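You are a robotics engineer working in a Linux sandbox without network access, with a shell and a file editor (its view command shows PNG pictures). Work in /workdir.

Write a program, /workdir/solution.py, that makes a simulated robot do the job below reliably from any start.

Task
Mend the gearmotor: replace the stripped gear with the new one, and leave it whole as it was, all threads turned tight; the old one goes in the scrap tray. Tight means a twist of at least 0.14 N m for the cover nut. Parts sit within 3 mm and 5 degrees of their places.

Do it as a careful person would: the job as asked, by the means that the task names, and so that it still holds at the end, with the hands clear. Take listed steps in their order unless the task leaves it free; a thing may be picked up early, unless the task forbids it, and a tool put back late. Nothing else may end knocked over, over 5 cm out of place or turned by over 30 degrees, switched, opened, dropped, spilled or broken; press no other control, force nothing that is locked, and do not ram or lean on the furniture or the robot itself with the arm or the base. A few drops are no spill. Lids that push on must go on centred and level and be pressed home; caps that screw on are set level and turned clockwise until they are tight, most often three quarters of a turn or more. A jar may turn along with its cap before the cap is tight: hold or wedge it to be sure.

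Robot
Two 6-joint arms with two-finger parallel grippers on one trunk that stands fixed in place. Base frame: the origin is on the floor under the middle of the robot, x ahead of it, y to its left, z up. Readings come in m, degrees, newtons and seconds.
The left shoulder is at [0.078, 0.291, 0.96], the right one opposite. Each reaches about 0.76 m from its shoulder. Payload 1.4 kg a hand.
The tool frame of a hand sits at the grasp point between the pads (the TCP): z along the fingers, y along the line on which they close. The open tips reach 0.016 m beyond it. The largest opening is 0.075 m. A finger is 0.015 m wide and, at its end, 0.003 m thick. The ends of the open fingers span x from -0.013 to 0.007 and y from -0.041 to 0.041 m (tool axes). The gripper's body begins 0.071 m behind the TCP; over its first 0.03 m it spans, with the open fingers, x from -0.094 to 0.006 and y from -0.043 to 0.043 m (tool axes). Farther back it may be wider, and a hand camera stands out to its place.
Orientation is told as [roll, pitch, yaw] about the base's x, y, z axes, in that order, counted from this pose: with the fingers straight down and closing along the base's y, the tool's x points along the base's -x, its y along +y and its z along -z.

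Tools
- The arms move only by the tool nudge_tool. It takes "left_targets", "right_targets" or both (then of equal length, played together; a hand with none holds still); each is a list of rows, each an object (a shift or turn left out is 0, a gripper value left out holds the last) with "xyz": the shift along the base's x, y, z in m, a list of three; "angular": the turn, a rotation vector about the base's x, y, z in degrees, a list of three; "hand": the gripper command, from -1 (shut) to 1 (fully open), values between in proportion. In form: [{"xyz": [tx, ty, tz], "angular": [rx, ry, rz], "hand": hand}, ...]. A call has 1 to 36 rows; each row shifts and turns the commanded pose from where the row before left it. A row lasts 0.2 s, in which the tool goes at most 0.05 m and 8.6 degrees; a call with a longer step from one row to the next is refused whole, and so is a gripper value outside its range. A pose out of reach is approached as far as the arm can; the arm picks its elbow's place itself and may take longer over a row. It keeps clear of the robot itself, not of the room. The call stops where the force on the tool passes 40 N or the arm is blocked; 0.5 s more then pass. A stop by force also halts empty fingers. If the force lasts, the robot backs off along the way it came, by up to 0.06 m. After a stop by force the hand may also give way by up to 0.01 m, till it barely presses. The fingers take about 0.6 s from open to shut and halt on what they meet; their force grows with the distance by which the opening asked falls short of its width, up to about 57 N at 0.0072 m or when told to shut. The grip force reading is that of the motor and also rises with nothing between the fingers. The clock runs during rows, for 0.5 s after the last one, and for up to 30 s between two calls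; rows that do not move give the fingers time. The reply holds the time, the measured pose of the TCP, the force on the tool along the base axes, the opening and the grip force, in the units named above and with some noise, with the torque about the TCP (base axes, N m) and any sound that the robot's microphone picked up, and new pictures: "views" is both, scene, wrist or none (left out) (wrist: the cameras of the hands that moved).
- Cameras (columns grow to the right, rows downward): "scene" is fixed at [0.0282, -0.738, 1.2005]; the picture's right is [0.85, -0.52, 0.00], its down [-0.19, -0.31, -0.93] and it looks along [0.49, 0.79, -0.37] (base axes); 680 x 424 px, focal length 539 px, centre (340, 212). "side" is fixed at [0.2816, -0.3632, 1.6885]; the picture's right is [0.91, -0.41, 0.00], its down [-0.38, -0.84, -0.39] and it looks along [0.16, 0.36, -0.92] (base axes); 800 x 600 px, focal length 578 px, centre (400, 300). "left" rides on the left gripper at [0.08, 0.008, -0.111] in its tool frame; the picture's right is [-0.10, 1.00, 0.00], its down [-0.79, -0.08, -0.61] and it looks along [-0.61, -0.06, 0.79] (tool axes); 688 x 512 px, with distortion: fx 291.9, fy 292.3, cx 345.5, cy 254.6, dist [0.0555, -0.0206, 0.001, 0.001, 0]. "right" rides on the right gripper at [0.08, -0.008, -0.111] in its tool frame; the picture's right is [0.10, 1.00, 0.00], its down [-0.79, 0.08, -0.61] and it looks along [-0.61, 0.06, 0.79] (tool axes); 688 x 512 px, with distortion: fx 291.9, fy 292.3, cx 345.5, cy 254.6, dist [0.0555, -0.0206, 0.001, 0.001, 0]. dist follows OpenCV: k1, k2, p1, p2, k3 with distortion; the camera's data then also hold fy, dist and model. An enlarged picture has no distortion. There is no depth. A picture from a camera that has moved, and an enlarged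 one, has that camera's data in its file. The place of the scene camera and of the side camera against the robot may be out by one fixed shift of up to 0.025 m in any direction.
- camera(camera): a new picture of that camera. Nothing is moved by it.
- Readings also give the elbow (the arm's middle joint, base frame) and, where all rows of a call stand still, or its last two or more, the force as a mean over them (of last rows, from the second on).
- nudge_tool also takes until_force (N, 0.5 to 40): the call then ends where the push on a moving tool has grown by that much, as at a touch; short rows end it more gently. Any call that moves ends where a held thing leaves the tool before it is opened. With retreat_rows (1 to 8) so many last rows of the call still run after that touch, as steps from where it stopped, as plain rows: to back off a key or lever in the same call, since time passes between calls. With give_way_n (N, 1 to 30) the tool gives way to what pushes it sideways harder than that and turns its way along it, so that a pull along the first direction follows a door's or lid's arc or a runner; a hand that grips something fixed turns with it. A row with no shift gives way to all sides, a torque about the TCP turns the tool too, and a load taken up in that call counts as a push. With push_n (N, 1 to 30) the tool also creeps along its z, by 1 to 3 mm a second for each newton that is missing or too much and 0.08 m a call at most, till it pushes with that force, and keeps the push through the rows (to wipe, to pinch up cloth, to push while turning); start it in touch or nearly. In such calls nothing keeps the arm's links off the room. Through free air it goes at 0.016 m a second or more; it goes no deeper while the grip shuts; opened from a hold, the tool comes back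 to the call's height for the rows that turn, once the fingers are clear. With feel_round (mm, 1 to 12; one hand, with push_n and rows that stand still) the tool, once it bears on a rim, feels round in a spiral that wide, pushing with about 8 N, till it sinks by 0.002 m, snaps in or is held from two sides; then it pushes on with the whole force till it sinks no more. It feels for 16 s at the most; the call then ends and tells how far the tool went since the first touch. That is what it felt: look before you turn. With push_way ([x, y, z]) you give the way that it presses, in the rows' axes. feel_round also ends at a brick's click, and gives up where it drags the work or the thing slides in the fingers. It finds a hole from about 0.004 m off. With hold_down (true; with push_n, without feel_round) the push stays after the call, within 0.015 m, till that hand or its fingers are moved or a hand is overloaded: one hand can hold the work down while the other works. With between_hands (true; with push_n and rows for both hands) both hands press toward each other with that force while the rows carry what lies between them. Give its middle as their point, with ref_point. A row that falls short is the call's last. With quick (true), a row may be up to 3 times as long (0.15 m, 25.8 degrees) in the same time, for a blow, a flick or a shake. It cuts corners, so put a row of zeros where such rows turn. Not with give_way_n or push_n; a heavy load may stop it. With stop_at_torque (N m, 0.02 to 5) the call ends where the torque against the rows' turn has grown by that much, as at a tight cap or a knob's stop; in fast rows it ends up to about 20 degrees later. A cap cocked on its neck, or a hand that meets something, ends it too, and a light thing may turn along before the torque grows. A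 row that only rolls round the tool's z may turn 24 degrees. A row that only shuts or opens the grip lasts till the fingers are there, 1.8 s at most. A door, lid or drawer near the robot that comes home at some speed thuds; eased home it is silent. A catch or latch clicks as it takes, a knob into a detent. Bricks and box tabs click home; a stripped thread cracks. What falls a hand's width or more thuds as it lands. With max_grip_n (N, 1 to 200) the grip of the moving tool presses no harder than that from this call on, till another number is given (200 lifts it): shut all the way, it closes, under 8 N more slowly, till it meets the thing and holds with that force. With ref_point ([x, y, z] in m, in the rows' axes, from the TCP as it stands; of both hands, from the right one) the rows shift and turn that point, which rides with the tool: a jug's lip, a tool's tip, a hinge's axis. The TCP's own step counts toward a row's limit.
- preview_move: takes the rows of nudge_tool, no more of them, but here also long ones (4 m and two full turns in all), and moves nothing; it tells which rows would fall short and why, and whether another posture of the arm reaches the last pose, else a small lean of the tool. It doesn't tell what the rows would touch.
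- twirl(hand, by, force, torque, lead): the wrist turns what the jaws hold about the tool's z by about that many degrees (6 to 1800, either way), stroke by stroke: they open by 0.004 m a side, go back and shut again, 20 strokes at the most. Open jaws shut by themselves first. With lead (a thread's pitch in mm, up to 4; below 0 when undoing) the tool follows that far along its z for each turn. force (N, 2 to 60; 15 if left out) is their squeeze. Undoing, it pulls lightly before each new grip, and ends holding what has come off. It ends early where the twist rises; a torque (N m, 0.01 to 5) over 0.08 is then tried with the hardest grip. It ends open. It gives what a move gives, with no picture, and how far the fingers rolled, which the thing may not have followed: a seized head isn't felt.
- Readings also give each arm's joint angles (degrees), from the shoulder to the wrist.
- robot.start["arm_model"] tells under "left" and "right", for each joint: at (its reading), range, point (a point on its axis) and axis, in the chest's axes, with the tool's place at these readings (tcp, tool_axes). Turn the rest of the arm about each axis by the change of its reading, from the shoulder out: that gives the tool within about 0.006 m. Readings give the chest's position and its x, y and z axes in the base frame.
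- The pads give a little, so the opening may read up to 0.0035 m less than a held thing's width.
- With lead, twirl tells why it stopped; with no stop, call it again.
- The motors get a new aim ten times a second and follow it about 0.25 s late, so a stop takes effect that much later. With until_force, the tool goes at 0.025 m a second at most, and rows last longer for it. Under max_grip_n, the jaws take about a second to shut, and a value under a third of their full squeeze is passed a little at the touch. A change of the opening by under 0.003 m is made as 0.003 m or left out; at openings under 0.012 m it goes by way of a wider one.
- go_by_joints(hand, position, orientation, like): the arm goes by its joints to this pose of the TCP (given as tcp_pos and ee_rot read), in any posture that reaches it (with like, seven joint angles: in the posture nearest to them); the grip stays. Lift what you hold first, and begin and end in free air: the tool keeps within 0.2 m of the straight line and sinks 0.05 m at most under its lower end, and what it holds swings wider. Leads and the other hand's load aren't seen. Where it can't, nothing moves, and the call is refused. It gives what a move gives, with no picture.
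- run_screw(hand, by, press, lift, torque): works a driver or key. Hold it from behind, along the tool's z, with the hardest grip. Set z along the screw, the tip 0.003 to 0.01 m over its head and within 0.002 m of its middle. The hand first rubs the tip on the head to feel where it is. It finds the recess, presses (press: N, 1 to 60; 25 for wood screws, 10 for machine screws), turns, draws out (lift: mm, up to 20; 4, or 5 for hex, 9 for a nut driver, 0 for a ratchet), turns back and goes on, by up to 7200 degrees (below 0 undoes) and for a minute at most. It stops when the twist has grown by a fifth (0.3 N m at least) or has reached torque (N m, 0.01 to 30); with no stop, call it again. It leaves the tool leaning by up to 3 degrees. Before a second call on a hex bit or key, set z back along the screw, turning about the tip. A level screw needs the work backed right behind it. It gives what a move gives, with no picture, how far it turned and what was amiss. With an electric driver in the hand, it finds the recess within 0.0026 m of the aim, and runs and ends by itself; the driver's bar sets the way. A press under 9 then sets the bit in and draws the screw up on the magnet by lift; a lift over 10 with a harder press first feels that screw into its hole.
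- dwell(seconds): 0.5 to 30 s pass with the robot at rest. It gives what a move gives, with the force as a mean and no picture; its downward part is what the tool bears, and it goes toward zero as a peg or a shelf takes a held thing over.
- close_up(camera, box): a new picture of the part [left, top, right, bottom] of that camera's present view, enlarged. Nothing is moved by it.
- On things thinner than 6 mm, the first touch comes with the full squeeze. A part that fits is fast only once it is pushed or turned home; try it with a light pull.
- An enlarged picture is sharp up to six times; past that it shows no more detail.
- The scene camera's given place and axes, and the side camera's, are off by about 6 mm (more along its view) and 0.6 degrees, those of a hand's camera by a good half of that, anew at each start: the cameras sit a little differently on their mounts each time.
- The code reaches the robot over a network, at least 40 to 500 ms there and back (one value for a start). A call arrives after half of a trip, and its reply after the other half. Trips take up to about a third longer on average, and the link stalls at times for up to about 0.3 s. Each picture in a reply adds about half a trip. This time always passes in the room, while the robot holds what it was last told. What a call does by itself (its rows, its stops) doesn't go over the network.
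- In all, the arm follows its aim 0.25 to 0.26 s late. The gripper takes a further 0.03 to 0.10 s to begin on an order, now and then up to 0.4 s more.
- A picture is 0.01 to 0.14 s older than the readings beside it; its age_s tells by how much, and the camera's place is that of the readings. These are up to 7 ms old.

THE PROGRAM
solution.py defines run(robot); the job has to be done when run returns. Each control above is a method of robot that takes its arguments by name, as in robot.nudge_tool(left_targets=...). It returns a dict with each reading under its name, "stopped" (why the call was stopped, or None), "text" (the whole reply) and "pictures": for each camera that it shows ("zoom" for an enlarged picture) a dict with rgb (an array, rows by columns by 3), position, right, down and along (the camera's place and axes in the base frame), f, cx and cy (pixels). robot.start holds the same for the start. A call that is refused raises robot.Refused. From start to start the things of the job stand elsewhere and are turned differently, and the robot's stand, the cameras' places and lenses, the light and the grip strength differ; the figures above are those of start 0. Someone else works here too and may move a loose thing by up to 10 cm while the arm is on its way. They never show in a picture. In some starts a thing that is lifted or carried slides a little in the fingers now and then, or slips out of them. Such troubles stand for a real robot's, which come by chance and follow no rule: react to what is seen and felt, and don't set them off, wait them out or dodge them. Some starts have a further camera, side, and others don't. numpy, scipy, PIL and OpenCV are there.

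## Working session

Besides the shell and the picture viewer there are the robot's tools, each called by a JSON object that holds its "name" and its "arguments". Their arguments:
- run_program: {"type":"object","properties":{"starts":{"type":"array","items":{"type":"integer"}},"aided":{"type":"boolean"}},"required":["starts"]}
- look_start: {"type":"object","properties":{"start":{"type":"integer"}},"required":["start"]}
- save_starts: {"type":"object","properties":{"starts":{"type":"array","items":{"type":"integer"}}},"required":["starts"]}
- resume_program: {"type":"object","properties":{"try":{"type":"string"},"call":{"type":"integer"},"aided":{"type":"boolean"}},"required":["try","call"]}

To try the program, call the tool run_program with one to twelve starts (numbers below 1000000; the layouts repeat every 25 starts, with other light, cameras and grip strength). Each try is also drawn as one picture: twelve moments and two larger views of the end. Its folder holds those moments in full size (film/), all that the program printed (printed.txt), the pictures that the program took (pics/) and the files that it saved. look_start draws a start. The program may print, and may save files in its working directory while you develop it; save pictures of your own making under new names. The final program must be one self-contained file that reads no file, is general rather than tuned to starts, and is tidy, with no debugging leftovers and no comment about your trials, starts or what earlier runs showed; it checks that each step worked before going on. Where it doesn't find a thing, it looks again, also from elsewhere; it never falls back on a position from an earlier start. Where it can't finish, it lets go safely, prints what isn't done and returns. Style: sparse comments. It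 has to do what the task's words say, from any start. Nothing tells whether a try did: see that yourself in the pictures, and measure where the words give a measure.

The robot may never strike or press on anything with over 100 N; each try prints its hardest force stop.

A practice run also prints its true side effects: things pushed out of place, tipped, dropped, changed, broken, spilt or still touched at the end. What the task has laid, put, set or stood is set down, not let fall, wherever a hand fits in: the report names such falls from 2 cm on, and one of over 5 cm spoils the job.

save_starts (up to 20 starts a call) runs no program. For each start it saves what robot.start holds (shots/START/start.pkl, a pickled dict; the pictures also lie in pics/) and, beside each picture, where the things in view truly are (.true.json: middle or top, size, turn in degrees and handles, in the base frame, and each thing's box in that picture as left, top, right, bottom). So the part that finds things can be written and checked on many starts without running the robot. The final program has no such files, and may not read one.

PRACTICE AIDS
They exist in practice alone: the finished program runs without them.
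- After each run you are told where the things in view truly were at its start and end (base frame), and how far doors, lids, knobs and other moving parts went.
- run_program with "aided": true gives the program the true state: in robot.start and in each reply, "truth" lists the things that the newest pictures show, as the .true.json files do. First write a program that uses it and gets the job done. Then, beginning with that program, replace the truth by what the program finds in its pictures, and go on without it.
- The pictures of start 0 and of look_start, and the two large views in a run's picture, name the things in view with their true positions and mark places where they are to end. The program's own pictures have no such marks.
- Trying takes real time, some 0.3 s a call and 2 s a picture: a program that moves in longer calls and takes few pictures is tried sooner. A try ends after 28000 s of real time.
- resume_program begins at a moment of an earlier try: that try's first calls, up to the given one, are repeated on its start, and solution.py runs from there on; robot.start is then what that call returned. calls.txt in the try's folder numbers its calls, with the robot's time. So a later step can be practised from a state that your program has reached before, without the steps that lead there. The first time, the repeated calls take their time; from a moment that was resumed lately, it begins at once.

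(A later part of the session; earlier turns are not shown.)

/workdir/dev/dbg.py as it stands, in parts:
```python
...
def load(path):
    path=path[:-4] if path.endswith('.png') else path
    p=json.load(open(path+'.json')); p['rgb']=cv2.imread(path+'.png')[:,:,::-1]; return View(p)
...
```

```bash
cd /workdir; cat dev/kin.py dev/parts.py dev/arm.py
```

```text
from geo import *
# ---------------------------------------------------------------- kinematics


class Chain:
    """One arm's links. Angles: azimuth, shoulder, elbow, wrist pitch, wrist tilt, roll."""

    def __init__(self, start, side):
        model = start['arm_model'][side]
        point = 1000 * (np.array(model['point']) + start['chest position'])
        tcp = 1000 * (np.array(model['tcp']) + start['chest position'])
        tool = np.array(model['tool_axes'])
        self.base = np.r_[point[0, :2], point[1, 2]]
        self.shoulder = norm(point[1] - self.base)
        self.upper, self.fore = norm(point[3] - point[1]), norm(point[4] - point[3])
        self.drop = norm(np.cross(point[4] - point[5], model['axis'][5]))
        self.wrist = np.array([tool[0] @ (point[6] - tcp), 0, tool[2] @ (point[5] - tcp)])
        self.bend = model['at'][3] - angle_between(point[3] - point[1], point[4] - point[3])
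        self.limits = np.array(model['range'], float)[[0, 1, 3, 4, 5, 6]]
        if model['axis'][0][2] < 0:
            self.limits[0] = -self.limits[0, ::-1]

    def joints(self, T):
        """Joint angles for a tool pose, and by how much the pose is within the straight arm's reach."""
        wrist = apply(T, self.wrist) - self.base
        azimuth = np.arctan2(wrist[1], wrist[0])
        out = np.array([np.cos(azimuth), np.sin(azimuth), 0])
        across, z = np.array([-out[1], out[0], 0]), T[:3, 2]
        pitch = np.arctan2(z @ out, z[2]) % (2 * np.pi)
        r = wrist @ out - self.shoulder - self.drop * np.sin(pitch)
        h = wrist[2] - self.drop * np.cos(pitch)
        span = np.hypot(r, h)
        bend = np.arccos(np.clip((span ** 2 - self.upper ** 2 - self.fore ** 2) / (2 * self.upper * self.fore), -1, 1))
        lean = np.arctan2(r, h) - np.arctan2(self.fore * np.sin(bend), self.upper + self.fore * np.cos(bend))
        hinge = np.cos(pitch) * out - np.sin(pitch) * Z
        roll = np.arctan2(-T[:3, 1] @ hinge, T[:3, 0] @ hinge)
        q = np.degrees([azimuth, lean, bend, pitch - lean - bend, np.arcsin(np.clip(z @ across, -1, 1)), roll])
        return q + [0, 0, self.bend, -self.bend, 90, 0], self.upper + self.fore - span

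    def frames(self, q):
        """The tool pose for joint angles, with a point and the direction of each joint's axis."""
        links = [(self.base, Z, q[0]), (self.shoulder * X, Y, q[1]), (self.upper * Z, Y, q[2] - self.bend),
                 (self.fore * Z, Y, q[3] + self.bend), (self.drop * Z, -X, q[4] - 90), (0 * Z, Z, q[5])]
        T, points, axes = np.eye(4), [], []
        for offset, axis, angle in links:
            T = T @ pose(offset, rot(axis * angle))
            points.append(T[:3, 3])
            axes.append(T[:3, :3] @ axis)
        return T @ pose(-self.wrist), np.array(points), np.array(axes)

    def slack(self, T):
        """Roughly how many degrees or mm the pose is clear of the arm's limits."""
        q, spare = self.joints(T)
        return min((q - self.limits[:, 0]).min(), (self.limits[:, 1] - q).min(), spare / 2)
from kin import *
# ---------------------------------------------------------------- the things
# The motor's frame lies on the bench under its middle: u toward the output gear, v across, z up.

BENCH = 740.0
POST, POST_TOP, STUD_TOP, COVER_TOP, SHAFT_TOP = 98.0, 93.0, 106.7, 99.0, 117.0
PINS = [(-57.3, 53.0, 68.0), (-31.4, 60.0, 75.0), (-4.9, 67.0, 82.0), (22.5, 74.0, 89.0), (51.3, 81.0, 90.0)]
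SHAFT = PINS[4][0]


def frame_solids():
    solids = [block((-130, 130), (-45, 45), (0, 8), STEEL, 1), block((-108, 108), (-26, 26), (46, 51), STEEL, 1),
              Round(-80.4, 0, 5, 51, 58.5, HIDDEN, False)]
    for s in (-1, 1):
        solids += [block((100 * s, 120 * s), (-30, 30), (6, 46), BLUE, 2),
                   block((108 * s, 120 * s), (-30, 30), (46, 51), BLUE, 1.2),
                   Round(POST * s, 0, 5, 51, POST_TOP, STEEL), Round(POST * s, 0, 2.5, POST_TOP, STUD_TOP - 1.5, STEEL)]
        for t in (-1, 1):
            solids += [block((103 * s, 120 * s), (15 * t, 25 * t), (51, 55), BLACK, 1),
                       Round(114 * s, 20 * t, 2.9, 55.9, 56, STEEL), Round(123 * s, 38 * t, 3.4, 8.8, 9, STEEL)]
    for u, seat, top in PINS:
        solids += [Round(u, 0, 4.1, 51, seat, STEEL), Round(u, 0, 2, seat, top - 0.7, STEEL)]
    return solids


class Part:
    """A loose part. The fingertips hold it at a height above its foot, where it is so wide."""

    def __init__(self, name, stuff, solids, home, height, width, radius):
        self.name, self.stuff, self.solids, self.home = name, stuff, solids, home
        self.height, self.width, self.radius = height, width, radius
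        self.points = np.vstack([solid.rim() for solid in solids])
        self.T, self.seated = None, home is not None


def gear(name, stuff, pin, radius, pinion=12.0):
    u, seat, top = PINS[pin]
    if u == SHAFT:
        solids = [Round(0, 0, radius, 0, 5, stuff), Round(0, 0, 7.1, 5, 11, stuff), Round(0, 0, 3, 11, 35.3, stuff),
                  Round(0, 0, 2.2, 35.9, 36, stuff)]
        return Part(name, stuff, solids, pose([u, 0, seat]), 20, 6, radius)
    solids = [Round(0, 0, radius, 0, 5, stuff), Round(0, 0, pinion / 2 + 1, 5, 14.9, stuff, False), Round(0, 0, 2.2, 14.9, 15, BLACK)]
    return Part(name, stuff, solids, pose([u, 0, seat]), 6, pinion, radius)


def cover():
    solids = [block((-108, 108), (-14, 14), (0, 6), STEEL), block((-60, 30.3), (-4, 4), (5, 16), STEEL, 1, tracked=False),
              Round(SHAFT, 0, 8, 6, 11, BRASS)]
    return Part('cover', STEEL, solids, pose([0, 0, POST_TOP]), 7.5, 8, 109)


def nut(name, u):
    solids = [Round(0, 0, 10, 4.4, 12.8, BRASS), Round(0, 0, 6, 0, 4.4, BRASS), Round(0, 0, 2.5, 12.9, 13, BLACK)]
    return Part(name, BRASS, solids, pose([u, 0, COVER_TOP]), 4.5, 20, 10)


def tray():
    walls = [block((-65, 65), (44 * s, 50 * s), (0, 35), RED) for s in (-1, 1)]
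    walls += [block((59 * s, 65 * s), (-50, 50), (0, 35), RED) for s in (-1, 1)]
    return Part('scrap tray', RED, walls + [block((-65, 65), (-50, 50), (0, 4), RED, tracked=False)], None, 0, 0, 82)


def finger_solids(width, calibrating=False):
    """The gripper in the tool frame, as the hand camera sees it."""
    tip = [(4.5, 0.1, 16), (-5.8, 0.1, 16), (4.5, 1.9, 16), (-5.8, 1.9, 16), (6, 0.1, 14.5), (6, 2.4, 14.5),
           (6, -0.2, -8), (6, 6.4, -8), (-22.1, -0.2, -8), (-22.1, 4, -8)]
    root = [(7, -0.7, -3), (7, 7, -3), (-20, -0.7, -3), (-20, 7, -3), (7, 0, -55), (7, 38, -48), (-92, 0, -55), (-92, 38, -48)]
    solids = [block((-96, 10), (-48, 48), (-150, -53), HIDDEN, tracked=False)]
    for s in (-1, 1):
        solids += [Hull((np.array(tip) + Y * width / 2) * [1, s, 1], BLACK if calibrating else HIDDEN, tracked=calibrating),
                   Hull((np.array(root) + Y * width / 2) * [1, s, 1], HIDDEN, tracked=False)]
    return solids


def hand_clearance(T, opening, points):
    """The least distance of points from the hand at a pose."""
    p = apply(inv(T), points)
    p = p[(norm(p - [-10, 0, -60], axis=1) < 190)]
    if not len(p):
        return 60.0
    beside = np.c_[p[:, 0], np.abs(p[:, 1]) - opening / 2, p[:, 2]]
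    return min(60.0, *(s.distance(beside).min() for s in FINGER), *(s.distance(p).min() for s in HAND))


FINGER = finger_solids(0.0)[-2:]
HAND = [block((-96, 10), (-48, 48), (-240, -53), HIDDEN), block((55, 110), (-30, 30), (-150, -95), HIDDEN)]
from parts import *
# ---------------------------------------------------------------- the arms

TIP = np.array([-1.0, 0.0, 16.0])


class Trouble(Exception):
    """A step could not be done."""


def hand_turn(heading, pitch):
    """The hand with its camera looking along the heading, and its fingers leaning that way by the pitch."""
    return rot(Z * heading) @ rot(-Y * pitch) @ DOWN


def hand_at(tips, heading, pitch):
    R = hand_turn(heading, pitch)
    return pose(tips - R @ TIP, R)


class Arm:
    """An arm with its camera. It learns, from views of the motor, how far its readings are from the truth."""

    # Joint offsets, base shift, turn of the camera on the hand, and the play in the joints.
    DOUBT = np.r_[4.0, [2.5] * 5, 30.0, 30.0, 6.0, [0.5] * 3, 0.15, 0.25, 0.25, 0.4, 0.3, 0.3]

    def __init__(self, robot, side):
        self.robot, self.side, self.chain = robot, side, Chain(robot.start, side)
        self.note(robot.start)
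        self.command = self.reading.copy()
        self.whole = View(robot.start['pictures'][side])
        self.whole.balance()
        self.camera = inv(self.reading) @ self.whole.T
        self.error, self.doubt, self.fixed_at = np.zeros(18), np.diag(self.DOUBT ** 2), self.q
        self.lag = np.array([[-0.15, -0.4, -0.8, 0.1, -0.2, -0.2], [0.15, 0.5, 0.0, 0.7, 0.2, 0.2]])
        self.anchored, self.held, self.hold = False, None, None

    def note(self, reply):
        R = Rotation.from_euler('xyz', reply[self.side + '_ee_rot'], degrees=True).as_matrix()
        self.reading = pose(1000 * np.array(reply[self.side + '_tcp_pos']), R @ DOWN)
        self.q = self.chain.joints(self.reading)[0]
        self.width = 1000 * reply[self.side + '_width']
        self.force = np.array(reply[self.side + '_contact_force'])
        self.torque = np.array(reply[self.side + '_torque'])
        self.reply = reply

    def truth(self, q, error=None):
        e = self.error if error is None else error
        return shifted(self.chain.frames(q + e[:6] + e[12:])[0], e[6:9]) @ pose(R=rot(e[9:12]))

    def joints_for(self, T):
        e = self.error
        q, spare = self.chain.joints(shifted(T @ pose(R=rot(-e[9:12])), -e[6:9]))
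        return q - e[:6] - e[12:]

    def slack(self, T):
        """Roughly how many degrees the pose is clear of the arm's limits."""
        e, limits = self.error, self.chain.limits
        q, spare = self.chain.joints(shifted(T @ pose(R=rot(-e[9:12])), -e[6:9]))
        q = q - e[:6] - e[12:]
        return min((q - limits[:, 0]).min(), (limits[:, 1] - q).min(), spare)

    @property
    def tool(self):
        return self.truth(self.q)

    @property
    def tips(self):
        return apply(self.tool, TIP)

    def eye(self, view=None):
        return self.truth(self.q if view is None else view.q) @ self.camera

    def rates(self, q, frame):
        """How a twist of a seen thing, in its own frame, follows from the arm's errors."""
        def seen(e):
            return inv(self.truth(q, e)) @ frame
        back = inv(seen(self.error))
        return np.array([untwist(back @ seen(self.error + 0.01 * e)) for e in np.eye(18)]).T / 0.01

    def spread(self, view, frame):
        """The covariance of a known frame's pose in the view. The play changes as the joints travel."""
        keep = np.r_[np.ones(12), np.full(6, 0.9 * np.exp(-norm(view.q - self.fixed_at) / 60))]
        self.doubt = self.doubt * np.outer(keep, keep) + np.diag((1 - keep ** 2) * self.DOUBT ** 2)
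        self.fixed_at = view.q
        rates = self.rates(view.q, frame)
        return rates @ self.doubt @ rates.T + np.diag([0.3] * 3 + [0.1] * 3) ** 2

    def learn(self, view, frame, seen, info):
        """Correct the arm's errors, given the pose in the camera of a thing whose frame is known."""
        noise = np.linalg.inv(info) + np.diag([0.03] * 3 + [0.02] * 3) ** 2
        before = self.error.copy()
        for _ in range(3):
            rates = self.rates(view.q, frame)
            gain = self.doubt @ rates.T @ np.linalg.inv(rates @ self.doubt @ rates.T + noise)
            miss = untwist(inv(inv(self.eye(view)) @ frame) @ seen)
            self.error = before + gain @ (miss + rates @ (self.error - before))
        self.doubt, self.anchored = self.doubt - gain @ rates @ self.doubt, True

    # Moving

    def follow(self, steps, rest=1, **options):
        """One row for each step: a true pose, an opening, or both. The commands lead the joints by their friction."""
        rows, q, longest = [], self.q, 3 if options.get('quick') else 1
        lead = np.clip(self.chain.joints(self.command)[0] - q, *self.lag)
        for step in steps:
            T, opening = step if isinstance(step, tuple) else (step, None) if np.ndim(step) else (None, step)
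            row = {} if opening is None else {'hand': float(np.clip(opening / 37.5 - 1, -1, 1))}
            if T is None:
                rows.append(row)
                continue
            goal = self.joints_for(T)
            way = np.clip((goal - q) / 0.08, -1, 1)
            lead, q = lead + np.abs(way) * (np.where(way > 0, self.lag[1], self.lag[0]) - lead), goal
            T = self.chain.frames(q + lead)[0]
            shift, turn = (T[:3, 3] - self.command[:3, 3]) / 1000, turn_of(T[:3, :3] @ self.command[:3, :3].T)
            parts = int(max(norm(shift) / 0.049, norm(turn) / 8.55) / longest) + 1
            rows += [dict(row, xyz=(shift / parts).tolist(), angular=(turn / parts).tolist()) for _ in range(parts)]
            self.command = T
        rows += [{} for _ in range(rest)]
        for first in range(0, len(rows), 36):
            self.note(self.robot.nudge_tool(**{self.side + '_targets': rows[first:first + 36]}, **options))
            if self.reply['stopped']:
                break
        astray = norm(self.command[:3, 3] - self.reading[:3, 3]) > 25
        if self.reply['stopped'] or astray:
            print('   follow:', self.reply['stopped'], astray, [l for l in self.reply['text'].split('\n') if not l.startswith(('left_', 'right_', 'chest'))])
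            self.command = self.reading.copy()
            return False
        return True

    def line(self, start, goal, speed):
        shift, turn = goal[:3, 3] - start[:3, 3], turn_of(goal[:3, :3] @ start[:3, :3].T)
        count = int(max(norm(shift) / (0.2 * speed), norm(turn) / 6)) + 1
        return [pose(start[:3, 3] + shift * s, rot(turn * s) @ start[:3, :3]) for s in np.arange(1, count + 1) / count]

    def sweep(self, start, goal, speed):
        """A path by the joints that keeps the height between that of both ends."""
        q0, q1 = self.joints_for(start), self.joints_for(goal)
        count = int(max(norm(goal[:3, 3] - start[:3, 3]) / (0.2 * speed), np.abs(q1 - q0).max() / 7)) + 1
        steps = []
        for s in np.arange(1, count + 1) / count:
            s = 0.7 * s + 0.15 * (1 - np.cos(np.pi * s))
            steps.append(self.truth(q0 + s * (q1 - q0)))
            steps[-1][2, 3] = start[2, 3] + s * (goal[2, 3] - start[2, 3])
        return steps

    def go(self, T, speed=60.0, **options):
        return self.follow(self.line(self.tool, T, speed), **options)

    def learn_friction(self, before, goal):
        moved, lag = self.q - before, self.chain.joints(self.command)[0] - self.q
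        for j in np.flatnonzero(np.abs(goal - before) > 0.08):
            end, way = int(goal[j] > before[j]), np.sign(goal[j] - before[j])
            if moved[j] * way > 0.05:
                self.lag[end, j] += 0.5 * np.clip(lag[j] - self.lag[end, j], -0.6, 0.6)
            else:
                self.lag[end, j] += 0.1 * way
        self.lag.sort(0)

    def miss(self, T):
        return apply(T, TIP) - self.tips

    def place(self, T, within=0.7, speed=50.0, tries=6):
        """Move until the fingertips are at the pose."""
        for _ in range(tries):
            if norm(self.miss(T) * [1, 1, 0.6]) < within and norm(turn_of(T[:3, :3] @ self.tool[:3, :3].T)) < 1.0:
                return True
            before = self.q
            if not self.go(T, speed, rest=0):
                return False
            if norm(self.force) < 4:
                self.learn_friction(before, self.joints_for(T))
        return norm(self.miss(T)) < 3 * within

    def may_reach(self, T):
        """Ask the robot whether the pose is clear of its own body."""
        rows, last = [], self.command
        for goal in (shifted(T, Z * max(0.0, BENCH + 150 - T[2, 3])), T):
            goal = self.chain.frames(self.joints_for(goal))[0]
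            rows.append({'xyz': ((goal - last)[:3, 3] / 1000).tolist(), 'angular': turn_of(goal[:3, :3] @ last[:3, :3].T).tolist()})
            last = goal
        text = self.robot.preview_move(**{self.side + '_targets': rows})['text']
        return 'would meet' not in text or '2' not in text.split('(')[0]

    # Seeing

    def look(self, centre=None, zoom=1.0):
        """A view from the hand, enlarged round a point of the room if one is given."""
        if centre is None:
            view = self.whole = View(self.robot.camera(camera=self.side)['pictures'][self.side], self.whole.gain)
            view.balance()
        else:
            half = self.whole.size / zoom / 2
            middle = np.clip(self.whole.project(apply(inv(self.eye()), centre)), half, self.whole.size - half)
            box = [int(round(x)) for x in np.r_[middle - half, middle + half]]
            view = View(self.robot.close_up(camera=self.side, box=box)['pictures']['zoom'], self.whole.gain)
        view.q, view.width = self.q, self.width
        return view

    def in_view(self, view):
        """The hand and its load as bodies in the camera's frame."""
        bodies = [(finger_solids(view.width), inv(self.camera))]
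        return bodies + ([(self.held.solids, inv(self.camera) @ self.hold)] if self.held else [])

    def calibrate(self, views):
        """Find the open fingertips in enlarged views, and with them the camera's true place on the hand."""
        solids, prior, spread = finger_solids(views[0].width, True), inv(self.camera), np.diag([4.0] * 3 + [0.01] * 3) ** 2
        fits = [track([view], solids, prior, spread) for view in views]
        T, _, best = max(fits, key=lambda fit: fit[2])
        clear = [view for view, fit in zip(views, fits) if fit[2] > best - 0.08]
        self.camera = inv(track(clear, solids, T, spread, rough=False)[0])
        return best > 0.7
```

```bash
cd /workdir; cat dev/scene.py; cat dev/job.py; cat dev/exp5.py
```

```text
from arm import *
# ---------------------------------------------------------------- the scene


def blobs(mask, least):
    _, _, stats, centres = cv2.connectedComponentsWithStats(mask.astype(np.uint8))
    return centres[1:][stats[1:, cv2.CC_STAT_AREA] >= least]


def motor_guesses(view, eye):
    """Poses of the closed motor in the camera, from its two nuts and the bush between them."""
    tint = looks(cv2.blur(view.image, (3, 3)))
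    spots = blobs((tint[..., 1] < -0.17) & (np.abs(tint[..., 0] - 0.07) < 0.16), 25)
    spots = on_level(eye, view.rays(spots), BENCH + 108)
    for a, b, c in itertools.permutations(spots[:24], 3):
        scale = 2 * POST / norm(c - a)
        if 0.75 < scale < 1.3 and norm(a + (c - a) * (POST + SHAFT) / (2 * POST) - b) < 12:
            top = eye[:3, 3] + scale * ((a + c) / 2 - eye[:3, 3])
            yield inv(eye) @ pose(top - 109 * Z, rot(Z * yaw_of(c - a)))


class Scene:
    """The motor, the parts and a map of the bench."""

    CELL = 4.0

    def __init__(self):
        self.motor, self.frame = None, frame_solids()
        self.frame_points = np.vstack([solid.rim() for solid in self.frame])
        self.nuts, self.cover, self.tray = [nut('first nut', -POST), nut('second nut', POST)], cover(), tray()
        self.old, self.new = gear('stripped gear', BROWN, 0, 17.9), gear('new gear', WHITE, 0, 17.9)
        self.gears = [gear('black gear', BLACK, 1, 19.7), gear('blue gear', BLUE, 2, 20.6),
                      gear('gold gear', BRASS, 3, 21.4, 14.0), gear('output gear', STEEL, 4, 22.2)]
        self.new.seated = False
        self.parts = [*self.nuts, self.cover, self.old, self.new, *self.gears, self.tray]
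        x, y = np.meshgrid(np.arange(40, 900, self.CELL), np.arange(-800, 800, self.CELL), indexing='ij')
        self.cells = np.dstack([x, y, np.full(x.shape, BENCH)])
        self.mat, self.low = np.zeros(x.shape, bool), np.zeros(x.shape, bool)
        self.terrain = np.zeros((0, 3))

    @property
    def back(self):
        return self.motor[:3, 1] * np.sign(self.motor[:3, 1] @ self.motor[:3, 3])

    def where(self, part):
        return self.motor @ part.home if part.seated else part.T

    def bodies(self, motor, eye, but=None):
        """The parts in a camera's frame, given the motor's pose in it."""
        seated = [(p.solids, motor @ p.home) for p in self.parts if p.seated and p is not but]
        return seated + [(p.solids, inv(eye) @ p.T) for p in self.parts if not p.seated and p.T is not None and p is not but]

    def fit_motor(self, arm, views, prior, spread):
        hand, eye = arm.in_view(views[0]), arm.eye(views[0])
        return track(views, self.frame, prior, spread, lambda T: hand + self.bodies(T, eye))

    def anchor(self, arm, views):
        """Find the motor in an arm's views without knowing where it is."""
        spread = np.diag([5.0] * 3 + [4.0, 3.0, 2.0]) ** 2
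        spread = pose_spread(spread, 100 * Z)
        fits = [(*self.fit_motor(arm, [view], guess, spread), view) for view in views for guess in motor_guesses(view, arm.eye(view))]
        fits = [fit for fit in fits if fit[2] > 0.6]
        if not fits:
            return False
        T, info, met, view = max(fits, key=lambda fit: fit[2])
        if self.motor is None:
            eye = arm.eye(view)
            seen = eye @ T
            level = swing(seen[:3, 2], Z)
            centre = eye[:3, 3] + level @ (seen[:3, 3] - eye[:3, 3])
            self.motor = pose([*centre[:2], BENCH], level @ seen[:3, :3])
        arm.spread(view, self.motor)
        arm.learn(view, self.motor, T, info)
        return True

    def fix(self, arm, views):
        """Correct the arm's errors by the motor, where enough of it shows."""
        view = views[0]
        prior, spread = inv(arm.eye(view)) @ self.motor, arm.spread(view, self.motor)
        if view.inside(view.project(apply(prior, self.frame_points))).mean() < 0.2:
            return False
        T, info, met = self.fit_motor(arm, views, prior, spread)
        jump = untwist(inv(prior) @ T)
        before = arm.truth(view.q)
        good = met > 0.6 and jump @ np.linalg.solve(spread, jump) < 100
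        if good:
            arm.learn(view, self.motor, T, info - np.linalg.inv(spread) + 1e-4 * np.eye(6))
        print('   fix', arm.side, good, round(met, 2), 'maha', round(jump @ np.linalg.solve(spread, jump), 1), 'dtool', arm.truth(view.q)[:3, 3] - before[:3, 3], turn_of(arm.truth(view.q)[:3, :3] @ before[:3, :3].T))
        LOG.append(dict(side=arm.side, q=view.q, T=T, info=info - np.linalg.inv(spread), met=met, camera=arm.camera, motor=self.motor, held=arm.held and arm.held.name, force=arm.force))
        return good

    # The bench

    def chart(self, view, eye):
        """Mark the cells of the bench that show bare in a view."""
        seen = apply(inv(eye), self.cells)
        pixel = view.project(seen)
        bare = cv2.erode(cv2.morphologyEx(view.mat().astype(np.uint8), cv2.MORPH_CLOSE, np.ones((3, 3))), np.ones((3, 3)))
        self.mat |= (view.sample(pixel, bare.astype(np.float32)) > 0.5) & view.inside(pixel) & (seen[..., 2] > 0.5 * norm(seen, axis=-1))

    def gaps(self, free):
        return self.CELL * cv2.distanceTransform((~free).astype(np.uint8), cv2.DIST_L2, 5)

    def raise_terrain(self):
        """What isn't bare bench or a known thing counts as a heap that gets higher toward its middle."""
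        local = apply(inv(self.motor), self.cells)
        behind = (self.cells - self.motor[:3, 3]) @ self.back
        known = (np.abs(local[..., 0]) < 136) & (np.abs(behind) < 50) | self.low
        hull = cv2.fillConvexPoly(np.zeros(self.mat.shape, np.uint8), cv2.convexHull(cv2.findNonZero(self.mat.astype(np.uint8))), 1)
        free = self.mat | known | (cv2.erode(hull, np.ones((5, 5))) == 0) & (behind < 0)
        gap = self.gaps(free)
        count, label = cv2.connectedComponents((~free).astype(np.uint8))
        deep = np.array([gap[label == k].max(initial=0) for k in range(count)])[label] > 45
        height = np.where(deep, np.minimum(1.5 * gap + 5, 280), np.minimum(gap + 2, 22))
        keep = ~free & (gap < 200) & ((gap < 40) | (np.indices(gap.shape) % 2 == 0).all(0))
        stand = [[x, y, BENCH + 95] for x in (130, 165) for y in range(-450, 451, 10)]
        self.terrain = np.vstack([(self.cells + height[..., None] * Z)[keep], stand])

    def obstacles(self, near, but=()):
        things = [apply(self.where(p), p.points) for p in self.parts if p not in but and self.where(p) is not None]
        points = np.vstack([self.terrain, apply(self.motor, self.frame_points), *things])
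        return points[norm(points[:, :2] - near[:2], axis=1) < 200]


LOG = []
from scene import *
# ---------------------------------------------------------------- handling

CRUISE = BENCH + 128
PITCHES = (0, 10, 20, 30)
THREAD = 0.8


class Hands:
    """Moving the arms about, and taking and setting down parts."""

    def __init__(self, robot):
        self.robot, self.scene = robot, Scene()
        self.arms, self.busy = [Arm(robot, 'left'), Arm(robot, 'right')], None

    def st(self, arm, tag):
        print(f'{arm.reply["time"]:7.1f}', arm.side, tag, 'tips', apply(inv(self.scene.motor), arm.tips) if self.scene.motor is not None else '', 'w', round(arm.width, 1), 'F', arm.force, 'T', arm.torque, arm.reply.get('sound') or '')

    def lookout(self, arm, azimuth, reach=290.0, height=245.0, pitch=8.0):
        azimuth *= np.sign(arm.chain.base[1])
        return hand_at(arm.chain.base * [1, 1, 0] + rot(Z * azimuth) @ [reach, 0, BENCH + height], azimuth, pitch)

    def aloft(self, arm, T):
        """The pose, raised till the fingers and their load pass over the motor."""
        lowest = apply(T, TIP)[2] if arm.held is None else (T @ arm.hold)[2, 3]
        return shifted(T, Z * max(0.0, CRUISE - lowest))

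    def use(self, arm):
        if self.busy not in (None, arm):
            other, self.busy = self.busy, None
            self.travel(other, self.lookout(other, 25, 250), 200)
        self.busy = arm

    def travel(self, arm, T, speed=150.0, opening=None):
        """Go up, over and down to a pose."""
        start = arm.tool
        if norm((T - start)[:2, 3]) < 8 and norm(turn_of(T[:3, :3] @ start[:3, :3].T)) < 8:
            steps = arm.line(start, T, speed / 2)
        else:
            up, over = self.aloft(arm, start), self.aloft(arm, T)
            steps = arm.line(start, up, speed / 2) + [up] * int(up[2, 3] > start[2, 3] + 5) + arm.sweep(up, over, speed)
            if over[2, 3] > T[2, 3] + 1:
                steps += [over] + arm.line(over, T, speed / 2)
        if opening is not None:
            steps[len(steps) // 2] = (steps[len(steps) // 2], opening)
        if not arm.follow(steps):
            raise Trouble(f'the {arm.side} arm was stopped on its way')

    def fix(self, arm):
        view = arm.look()
        good = self.scene.fix(arm, [view])
        return view, good

    # Choosing how to hold

    def grasp(self, part, T, heading, pitch):
        R = swing(Z, T[:3, 2]) @ hand_turn(heading, pitch)
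        return pose(apply(T, Z * (part.height + 5 * abs(np.sin(np.radians(pitch))))) - R @ TIP, R)

    def way(self, arm, part, T, pitch):
        """The best hand pose with this pitch for a part at T, with a mark that is negative if it won't do."""
        scene = self.scene
        facing = yaw_of(scene.back)
        headings = yaw_of(T[:3, 0]) + np.array([0, 180]) if part is scene.cover else facing + np.arange(-165, 180, 15)
        points, best = None, (-9.0, None)
        for heading in headings:
            H = self.grasp(part, T, heading, pitch)
            high = shifted(H, Z * max(0.0, CRUISE - T[2, 3]))
            slack = min(arm.slack(H), arm.slack(high))
            if slack < 1:
                continue
            points = scene.obstacles(T[:3, 3], [part]) if points is None else points
            clear = min(hand_clearance(H, part.width + 11, points), hand_clearance(high, part.width + 11, points) - 5)
            eye = (shifted(H, 15 * Z) @ arm.camera)[:3, 3]
            sights = apply(T, part.points[::4]) - eye
            hidden = np.mean(cast([(scene.frame, scene.motor)], eye, unit(sights))[0] < norm(sights, axis=1) - 3)
            mark = min(slack / 16, 1) + min(clear / 8, 1) - abs(wrap(heading - facing)) / 300 - hidden / 2 - pitch / 200
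            best = max(best, (mark if clear > 1 else min(mark, 0) + clear - 1.5, H), key=lambda way: way[0])
        return best

    def choose(self, part, places, arms=None):
        """The arm and pitch that serve best at all the places."""
        options = [(min(self.way(arm, part, T, pitch)[0] for T in places) + 0.15 * (arm is self.busy), arm, pitch)
                   for arm in arms or self.arms if arm.anchored for pitch in PITCHES]
        print('   choose', part.name, [(round(m, 2), a.side[0], p) for m, a, p in options])
        return max(options, key=lambda option: option[0])

    def spot(self, part, holds, near):
        """A free place on the bench that each (arm, pitch) can serve."""
        scene = self.scene
        taken = ~scene.mat
        for other in scene.parts:
            if other is not part and not other.seated and other.T is not None:
                cells = np.rint((apply(other.T, other.points)[:, 1::-1] - scene.cells[0, 0, 1::-1]) / scene.CELL).astype(np.int32)
                taken = taken | (cv2.fillConvexPoly(np.zeros(taken.shape, np.uint8), cv2.convexHull(cells), 1) > 0)
        room = scene.gaps(taken)
        long = part is scene.cover
        cells = scene.cells[::3, ::3][room[::3, ::3] > (14 if long else part.radius) + 20]
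        cost = norm(cells[:, :2] - near[:2], axis=1) + 2 * np.maximum(0, (cells - scene.motor[:3, 3]) @ scene.back)
        best = (np.inf, None)
        for k in np.argsort(cost)[:1500]:
            for turn in (0, -30, 30, -60, 60, 90) if long else (0,):
                T = pose(cells[k], rot(Z * turn) @ scene.motor[:3, :3])
                price = cost[k] + abs(turn)
                if price > best[0]:
                    continue
                under = np.rint((apply(T, part.points)[:, :2] - scene.cells[0, 0, :2]) / scene.CELL).astype(int)
                if room[tuple(np.clip(under, 0, np.array(room.shape) - 1).T)].min() > 16:
                    mark = min(self.way(arm, part, T, pitch)[0] for arm, pitch in holds)
                    if mark > 0:
                        best = min(best, (price + 250 * (2 - mark), T), key=lambda spot: spot[0])
            if cost[k] + 40 > best[0]:
                break
        if best[1] is None:
            raise Trouble(f'there is no free place for the {part.name}')
        return best[1]

    # Taking and setting down

    def snap(self, arm, point, tag, zoom=3.0):
        views = [arm.look(), arm.look(point, zoom)]
        SHOTS.append(dict(tag=tag, views=views, eye=arm.eye(), camera=arm.camera, motor=self.scene.motor, held=arm.held and arm.held.name, hold=arm.hold, tool=arm.tool,
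                          parts={p.name: (p.seated, self.scene.where(p)) for p in self.scene.parts}))
        return views

    def take(self, arm, part, pitch):
        scene = self.scene
        T = scene.where(part)
        H = self.way(arm, part, T, pitch)[1]
        self.use(arm)
        self.travel(arm, self.aloft(arm, shifted(H, 25 * Z)), opening=part.width + 11)
        self.fix(arm)
        arm.go(shifted(H, 22 * Z), 80)
        scene.fix(arm, self.snap(arm, T[:3, 3], 'over ' + part.name))
        arm.place(shifted(H, 5 * Z), 1.0)
        arm.place(H)
        self.st(arm, 'at ' + part.name)
        arm.follow([0.0])
        self.st(arm, 'gripped')
        scene.fix(arm, self.snap(arm, T[:3, 3], 'gripped ' + part.name))
        self.st(arm, 'gripped')
        self.lift(arm, part)

    def lift(self, arm, part):
        arm.held, arm.hold = part, inv(arm.tool) @ self.scene.where(part)
        part.seated, part.T = False, None
        start = arm.tool
        for z in (8, 16, 28):
            arm.go(shifted(start, z * Z), 30)
            self.st(arm, f'lifted {z}')
        arm.go(self.aloft(arm, shifted(start, 30 * Z)), 60)
        self.scene.fix(arm, self.snap(arm, (arm.tool @ arm.hold)[:3, 3], 'lifted ' + part.name))

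    def set_down(self, arm, T, pitch):
        part = arm.held
        H = self.way(arm, part, T, pitch)[1]
        self.travel(arm, shifted(H, 45 * Z))
        self.scene.fix(arm, self.snap(arm, T[:3, 3], 'carrying ' + part.name))
        arm.go(shifted(H, 8 * Z), 60)
        self.st(arm, 'over bench')
        for z in (2, -1, -4, -7, -10):
            arm.go(shifted(H, z * Z), 25)
            self.st(arm, f'down {z} foot {(arm.tool @ arm.hold)[2, 3] - BENCH:.1f}')
            if arm.force[2] > 3:
                break
        part.T = arm.tool @ arm.hold
        part.T[2, 3] = BENCH
        arm.go(shifted(arm.tool, 0.5 * Z))
        arm.follow([part.width + 12])
        arm.held = None
        arm.go(shifted(arm.tool, 30 * Z))
        self.scene.fix(arm, self.snap(arm, T[:3, 3], 'parked ' + part.name))

    # Nuts

    def stroke_plan(self, nut):
        """The arm, pitch and range of headings for the longest stroke at a nut's place."""
        T = self.scene.motor @ nut.home
        points, options = self.scene.obstacles(T[:3, 3], self.scene.nuts + [self.scene.cover]), []
        for arm, pitch in itertools.product([arm for arm in self.arms if arm.anchored], PITCHES):
            headings = arm.joints_for(self.grasp(nut, T, 0, 0))[0] + np.arange(-140, 141, 5)
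            poses = [self.grasp(nut, T, heading, pitch) for heading in headings]
            good = [arm.slack(H) > 5 and arm.slack(shifted(H, 25 * Z)) > 2 and hand_clearance(H, 30, points) > 5 for H in poses]
            for fine, run in itertools.groupby(zip(good, headings), key=lambda pair: pair[0]):
                run = [heading for _, heading in run]
                if fine:
                    options.append((run[-1] - run[0] - 2 * pitch + 20 * (arm is self.busy), arm, pitch, run[0], run[-1]))
        if not options:
            raise Trouble(f'the {nut.name} is out of reach')
        return max(options, key=lambda option: option[0])[1:]

    def arc(self, nut, pitch, start, end, rise, lead=0.0, step=20.0):
        share = np.linspace(0, 1, int(abs(end - start) / step) + 2)[1:]
        share = 0.75 * share + 0.125 * (1 - np.cos(np.pi * share))
        T = self.scene.motor @ nut.home
        return [self.grasp(nut, shifted(T, Z * (rise + lead * s * (end - start) / 360)), start + s * (end - start), pitch) for s in share]

    def unscrew(self, nut):
        arm, pitch, low, high = self.stroke_plan(nut)
        print('plan', arm.side, pitch, low, high)
        self.use(arm)
        T = self.scene.motor @ nut.home
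        for heading in (high, low, (low + high) / 2):
            self.travel(arm, shifted(self.grasp(nut, T, heading, pitch), 25 * Z), opening=30)
            self.fix(arm)
        arm.place(shifted(self.grasp(nut, T, heading, pitch), 8 * Z), 1.0)
        arm.place(self.grasp(nut, T, heading, pitch), 1.0)
        self.scene.fix(arm, self.snap(arm, T[:3, 3], 'at ' + nut.name))
        rise, steps = 0.0, []
        for stroke in range(int(4000 / (high - low))):
            steps += self.arc(nut, pitch, heading, low, rise)
            steps += [(shifted(steps[-1], 0.1 * Z), 12.0), shifted(steps[-1], 0.2 * Z)] + self.arc(nut, pitch, low, high, rise, THREAD)
            heading, rise, top = high, rise + THREAD * (high - low) / 360, steps[-1]
            arm.follow(steps + [shifted(top, 7 * Z)], rest=0, quick=True)
            up = -arm.miss(top)[2]
            self.st(arm, f'stroke {stroke} {rise:.1f} up {up:.1f}')
            if up > 3.5:
                break
            steps = [top, (shifted(top, 0.1 * Z), 29.0)]
        nut.T, nut.seated = shifted(T, Z * (rise + up)), False
        self.lift(arm, nut)
        return arm, pitch

    # Looking round

    def survey(self):
        scene, views = self.scene, {arm: [] for arm in self.arms}
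        for arm in self.arms:
            self.travel(arm, shifted(arm.tool, Z * max(0.0, BENCH + 220 - arm.tips[2])), opening=75)
            self.travel(arm, self.lookout(arm, 25, 250), 200)
        for arm in self.arms:
            close = []
            for where in ((-38, 330), (-15, 400, 215), (15, 330), (50, 270), (25, 250)):
                self.travel(arm, self.lookout(arm, *where), 220)
                views[arm].append(arm.look())
                close.append(arm.look(apply(arm.tool, 8 * Z), 2.6))
            print('calibrated', arm.calibrate(close), arm.camera[:3, 3])
        for arm in self.arms:
            print('anchor', scene.anchor(arm, views[arm]))
        for arm in self.arms:
            for view in views[arm]:
                scene.fix(arm, [view])
            for view in views[arm] * arm.anchored:
                scene.chart(view, arm.eye(view))
        scene.raise_terrain()
        print('motor', scene.motor[:3, 3], yaw_of(scene.motor[:3, 0]))
        return views


SHOTS = []
from job import *
import time,pickle,traceback
np.set_printoptions(suppress=True,linewidth=200,precision=2)
def dump(h,name='state.pkl'):
    for s in SHOTS:
        for v in s['views']: v.image=None
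    keep=[(a.robot,a.reply) for a in h.arms]; r=h.robot; h.robot=None
    for a in h.arms: a.robot=None
    pickle.dump(h,open(name,'wb'))
    for a,(x,_) in zip(h.arms,keep): a.robot=x
    h.robot=r
    pickle.dump(dict(log=LOG,shots=SHOTS),open('log.pkl','wb'))
def run(robot):
    t0=time.time(); h=Hands(robot); sc=h.scene
    try:
        h.survey(); print('real',time.time()-t0)
        home=sc.motor@sc.cover.home
        _,ca,cp=h.choose(sc.cover,[home]); cspot=sc.cover.T=h.spot(sc.cover,[(ca,cp)],home[:3,3]); print('cover spot',apply(inv(sc.motor),cspot[:3,3]))
        for n in sc.nuts:
            arm,pitch=h.unscrew(n)
            sc.cover.seated=False; T=h.spot(n,[(arm,pitch)],(sc.motor@n.home)[:3,3]); sc.cover.seated=True
            h.set_down(arm,T,pitch); print('real',time.time()-t0)
        h.take(ca,sc.cover,cp); h.set_down(ca,cspot,cp); print('real',time.time()-t0)
        for g in sc.gears[::-1]+[sc.old]:
            home=sc.where(g); _,arm,pitch=h.choose(g,[home]); T=h.spot(g,[(arm,pitch)],home[:3,3])
            h.take(arm,g,pitch); h.set_down(arm,T,pitch); print('real',time.time()-t0)
        for u,hd in((-50,0),(50,0),(0,-60),(0,60)):
            T=hand_at(apply(sc.motor,[u,-10,135]),hd,10)
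            if arm.slack(T)>2: h.travel(arm,T,opening=60); sc.fix(arm,h.snap(arm,apply(sc.motor,[u,0,70]),'open',2.5))
    except Exception: traceback.print_exc()
    dump(h)
```

```bash
cd /workdir; cat dev/dbg.py dev/use.sh dev/t_plan.py dev/t_find.py dev/t_held.py; ls runs/010_start6 runs/010_start6/film; tail -30 runs/010_start6/calls.txt
```

```text
import json,cv2,pickle,sys,numpy as np
from job import *
from mont import mont
np.set_printoptions(suppress=True,linewidth=200,precision=2)
def load(path):
    path=path[:-4] if path.endswith('.png') else path
    p=json.load(open(path+'.json')); p['rgb']=cv2.imread(path+'.png')[:,:,::-1]; return View(p)
def shots(run):
    D=pickle.load(open(f'/workdir/runs/{run}/log.pkl','rb'))
    for s in D['shots']:
        for v in s['views']: v.image=(v.rgb*v.gain).astype(np.float32)
    return D['shots']
def overlay(view,items,k=2,gamma=0.8):
    im=cv2.resize(np.clip(view.image,0,255).astype(np.uint8)[:,:,::-1],None,fx=k,fy=k,interpolation=cv2.INTER_CUBIC)
    if gamma!=1: im=(255*(im/255.)**gamma).astype(np.uint8)
    for solids,T,others in items:
        e=Edges(view,solids,T,others if callable(others) else (lambda T:others),4,4)
        if not len(e.points): continue
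        settle([e],T,T,np.eye(6)*1e-8,[1])
        for p,w in zip(e.pixel,e.weight):
            cv2.circle(im,tuple(np.round(((p+0.5)*k-0.5)*16).astype(int)),14,(255,0,255) if w>0.45 else (0,0,255),-1,cv2.LINE_AA,4)
    return im
def crop(im,view,p,k,half):
    c=((view.project(p)+0.5)*k).astype(int)
    return cv2.getRectSubPix(im,(2*half[0],2*half[1]),(float(c[0]),float(c[1])))
#!/bin/bash
cat > /workdir/solution.py <<EOT
import sys
sys.path.insert(0,'/workdir/dev')
from $1 import run
EOT
from job import *
import t_find,time,scene,io,contextlib
np.set_printoptions(suppress=True,linewidth=200,precision=0)
for s in [0,2,5,6,9,16,17,18,19,23,24]:
    with contextlib.redirect_stdout(io.StringIO()): sc,arms,V=t_find.setup(s)
    h=Hands.__new__(Hands); h.scene,h.arms,h.busy=sc,arms,None
    print('== start',s,sc.motor[:3,3]); t=time.time()
    home=sc.motor@sc.cover.home
    m,ca,cp=h.choose(sc.cover,[home])
    if m<0: print('NO COVER'); continue
    cspot=sc.cover.T=h.spot(sc.cover,[(ca,cp)],home[:3,3]); print('cover',ca.side,cp,apply(inv(sc.motor),cspot[:3,3]),yaw_of(cspot[:3,0]),time.time()-t)
    for n in sc.nuts:
        arm,pitch,lo,hi=h.stroke_plan(n); h.busy=arm
        sc.cover.seated=False; n.T=h.spot(n,[(arm,pitch)],(sc.motor@n.home)[:3,3]); sc.cover.seated=True; n.seated=False
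        print(n.name,arm.side,pitch,round(lo),round(hi),apply(inv(sc.motor),n.T[:3,3]),time.time()-t)
    sc.cover.seated=False
    for g in sc.gears[::-1]+[sc.old]:
        home=sc.where(g)
        with contextlib.redirect_stdout(io.StringIO()): m,arm,pitch=h.choose(g,[home])
        h.busy=arm;g.T=h.spot(g,[(arm,pitch)],home[:3,3]); H=h.way(arm,g,home,pitch)[1]; g.seated=False; H2=h.way(arm,g,g.T,pitch)[1]
        print(g.name,round(m,2),arm.side,pitch,round(yaw_of(-H[:3,0])),apply(inv(sc.motor),g.T[:3,3]),round(yaw_of(-H2[:3,0])),round(time.time()-t,1))
from scene import *
from dbg import load
import pickle,json,time,glob,sys
np.set_printoptions(suppress=True,linewidth=200,precision=2)
print(untwist(pose([0,0,100])@twist(np.array([0,0,0,1.,0,0]))@pose([0,0,-100])), pose_spread(np.diag([0,0,0,1.,0,0]),100*Z)[:,3])
class R: pass
def setup(s):
    D=f'/workdir/runs/008_start{s}'; d=pickle.load(open(D+'/survey.pkl','rb')); r=R(); r.start=d['start']
    sc=Scene(); arms=[Arm(r,k) for k in('left','right')]; V={}
    for a,f in zip(arms,sorted(glob.glob(D+'/pics/*zoom.png'))):
        V[a]=[]
        for sh in d['shots']:
            if sh['side']==a.side:
                v=View(sh['pic'],a.whole.gain); v.balance(); v.q=sh['q']; v.width=sh['width']; V[a].append(v)
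        z=load(f); z.image=(z.image*a.whole.gain).astype(np.float32); z.width=75.; a.calibrate([z])
    for a in arms: t=time.time(); print(s,a.side,sc.anchor(a,V[a]),sc.motor[:3,3] if sc.motor is not None else None,time.time()-t)
    for a in arms:
        for v in V[a]: sc.fix(a,[v])
        for v in V[a]:
            if a.anchored: sc.chart(v,a.eye(v))
        print(a.error)
    sc.raise_terrain()
    return sc,arms,V
if __name__=='__main__':
    ims=[]
    for s in [0,2,5,6,9,13,16,17,18,19,23,24]:
        sc,arms,V=setup(s)
        im=np.zeros(sc.mat.shape+(3,),np.uint8); im[sc.mat]=(0,110,0)
        for p in sc.terrain:
            i,j=((p[:2]-sc.cells[0,0,:2])/4).round().astype(int); im[i,j]=(255-min(255,int((p[2]-740)*3)),60,min(255,int(60+(p[2]-740)*2)))
        ims.append(cv2.resize(im[::-1,::-1],None,fx=1.6,fy=1.6,interpolation=0))
    cv2.imwrite('/tmp/m.png',np.vstack([np.hstack(ims[i:i+3]) for i in range(0,12,3)]))
    pickle.dump(LOG,open('/tmp/log.pkl','wb'))
from dbg import *
S=shots('010_start6')+shots('010_start23')
sc=Scene(); P={p.name:p for p in sc.parts}
out=[];labs=[]
for i,s in enumerate(S):
    kind,name=s['tag'].split(' ',1) if ' ' in s['tag'] else (s['tag'],None)
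    if name is None: continue
    p=P[name]; hand=[(finger_solids(s['views'][0].width),inv(s['camera']))]
    M=inv(s['eye'])@s['motor']
    def bodies(M,but=None): return [(P[n].solids,M@P[n].home if st else inv(s['eye'])@W) for n,(st,W) in s['parts'].items() if W is not None and n!=but]
    held=[(p.solids,inv(s['camera'])@s['hold'])] if s['held'] else []
    M,_,mm=track(s['views'],sc.frame,M,np.diag([2,2,2,.7,.7,.7])**2,lambda T:hand+held+bodies(T))
    st,W=s['parts'][name]
    prior=held[0][1] if held else M@p.home if st else inv(s['eye'])@W
    oth=hand+[(sc.frame,M)]+bodies(M,name)
    T,info,met=track(s['views'][::-1],p.solids,prior,np.diag([3,3,3,4,4,.01 if name!='cover' else 3])**2,lambda T:oth)
    v=s['views'][1]
    # colour
    g=np.mgrid[0:v.size[0]:6,0:v.size[1]:6].reshape(2,-1).T.astype(float); r=v.rays(g)
    d,stf=cast([(p.solids,T)],np.zeros(3),r); d2,_=cast(oth,np.zeros(3),r); k=(d<d2)&(stf==p.stuff)
    c=looks(v.sample(g[k][None]))[0]
    print(i,f'{s["tag"]:24s} mm {mm:.2f} met {met:.2f} d',untwist(inv(prior)@T)[:5],'sd',np.sqrt(np.diag(np.linalg.inv(info)))[:5],'col',np.percentile(c,[20,50,80],axis=0).T.ravel())
    if i in (1,3,10,12,15,17,20,30,32,42+9,42+27,42+35): out.append(overlay(v,[(p.solids,T,oth)],1)); labs.append(s['tag'])
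mont(out,'/tmp/m1.png',3,(620,461),labels=labs)
runs/010_start6:
calls.txt
film
film.png
log.pkl
pics
printed.txt
solution.py
state.pkl

runs/010_start6/film:
00_0s.png
01_25s.png
02_51s.png
03_80s.png
04_108s.png
05_137s.png
06_188s.png
07_243s.png
08_314s.png
09_388s.png
10_481s.png
11_571s.png
285 528.7 s nudge_tool
286 530.1 s nudge_tool
287 531.9 s nudge_tool
288 533.9 s nudge_tool
289 534.2 s camera
290 534.8 s close_up
291 539.4 s nudge_tool
292 539.7 s camera
293 540.3 s close_up
294 542.4 s nudge_tool
295 543.8 s nudge_tool
296 545.2 s nudge_tool
297 546.4 s nudge_tool
298 547.7 s nudge_tool
299 549.1 s nudge_tool
300 550.8 s nudge_tool
301 551.1 s camera
302 551.8 s close_up
303 555.8 s nudge_tool
304 556.3 s camera
305 556.8 s close_up
306 559.4 s nudge_tool
307 559.7 s camera
308 560.4 s close_up
309 564.1 s nudge_tool
310 564.5 s camera
311 565.1 s close_up
312 570.1 s nudge_tool
313 570.5 s camera
314 571.1 s close_up
```

View /workdir/start0/pics/000_scene.png

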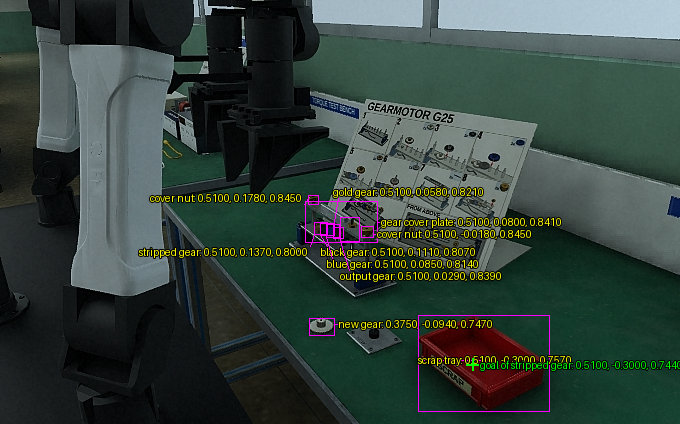

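```bash
cd /workdir; ls shots/0 shots/0/pics; cat shots/0/pics/*scene*.true.json | head -50; python3 - <<'E'
import json,glob,numpy as np
for s in range(25):
    d={}
    for f in glob.glob(f'shots/{s}/pics/*.true.json'):
        t=json.load(open(f)); t=t if isinstance(t,list) else t.get('things',t)
        for x in t: d[x['name']]=x
    g=lambda n:np.round(np.array(d[n].get('middle',d[n].get('top')))*1000).astype(int) if n in d else None
    print(s,'old',g('stripped gear'),'cover',g('gear cover plate'),'new',g('new gear'),'tray',g('scrap tray'),d.get('scrap tray',{}).get('turn'))
E
```

```text
shots/0:
pics
start.pkl

shots/0/pics:
000_left.json
000_left.png
000_left.true.json
000_right.json
000_right.png
000_right.true.json
000_scene.json
000_scene.png
000_scene.true.json
000_side.json
000_side.png
000_side.true.json
{"time_s": 0.0, "things": [{"name": "new gear", "centre": [0.375, -0.094, 0.747], "size": [0.036, 0.036, 0.015], "yaw": 123.0, "tilt": 0, "foot_top_z": [0.74, 0.755], "box": [309, 318, 334, 335]}, {"name": "black gear", "centre": [0.51, 0.111, 0.807], "size": [0.038, 0.038, 0.015], "yaw": -90.0, "tilt": 0, "foot_top_z": [0.8, 0.815], "box": [320, 223, 334, 235]}, {"name": "blue gear", "centre": [0.51, 0.085, 0.814], "size": [0.04, 0.04, 0.015], "yaw": -90.0, "tilt": 0, "foot_top_z": [0.807, 0.822], "box": [326, 224, 339, 237]}, {"name": "gold gear", "centre": [0.51, 0.058, 0.821], "size": [0.041, 0.041, 0.015], "yaw": -90.0, "tilt": 0, "foot_top_z": [0.814, 0.829], "box": [333, 227, 343, 238]}, {"name": "output gear", "centre": [0.51, 0.029, 0.839], "size": [0.043, 0.043, 0.036], "yaw": -90.0, "tilt": 0, "foot_top_z": [0.821, 0.857], "box": [340, 217, 359, 241]}, {"name": "gear cover plate", "centre": [0.51, 0.08, 0.841], "size": [0.216, 0.028, 0.016], "yaw":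 -90.0, "tilt": 0, "foot_top_z": [0.833, 0.849], "box": [305, 201, 377, 242]}, {"name": "cover nut", "centre": [0.51, 0.178, 0.845], "size": [0.02, 0.02, 0.013], "yaw": -90.0, "tilt": 0, "foot_top_z": [0.839, 0.852], "box": [308, 195, 318, 204]}, {"name": "cover nut", "centre": [0.51, -0.018, 0.845], "size": [0.02, 0.02, 0.013], "yaw": -90.0, "tilt": 0, "foot_top_z": [0.839, 0.852], "box": [361, 226, 373, 237]}, {"name": "stripped gear", "centre": [0.51, 0.137, 0.8], "size": [0.036, 0.036, 0.015], "yaw": -90.0, "tilt": 0, "foot_top_z": [0.793, 0.808], "box": [314, 222, 327, 234]}, {"name": "scrap tray", "top": [0.51, -0.3, 0.744], "size": [0.118, 0.088], "yaw": -90.0}, {"name": "scrap tray", "centre": [0.51, -0.3, 0.757], "size": [0.13, 0.1, 0.035], "yaw": -90.0, "tilt": 0, "foot_top_z": [0.74, 0.775], "box": [418, 315, 549, 411]}]}Traceback (most recent call last):
  File "<stdin>", line 8, in <module>
  File "<stdin>", line 7, in <lambda>
TypeError: unsupported operand type(s) for *: 'NoneType' and 'int'
```

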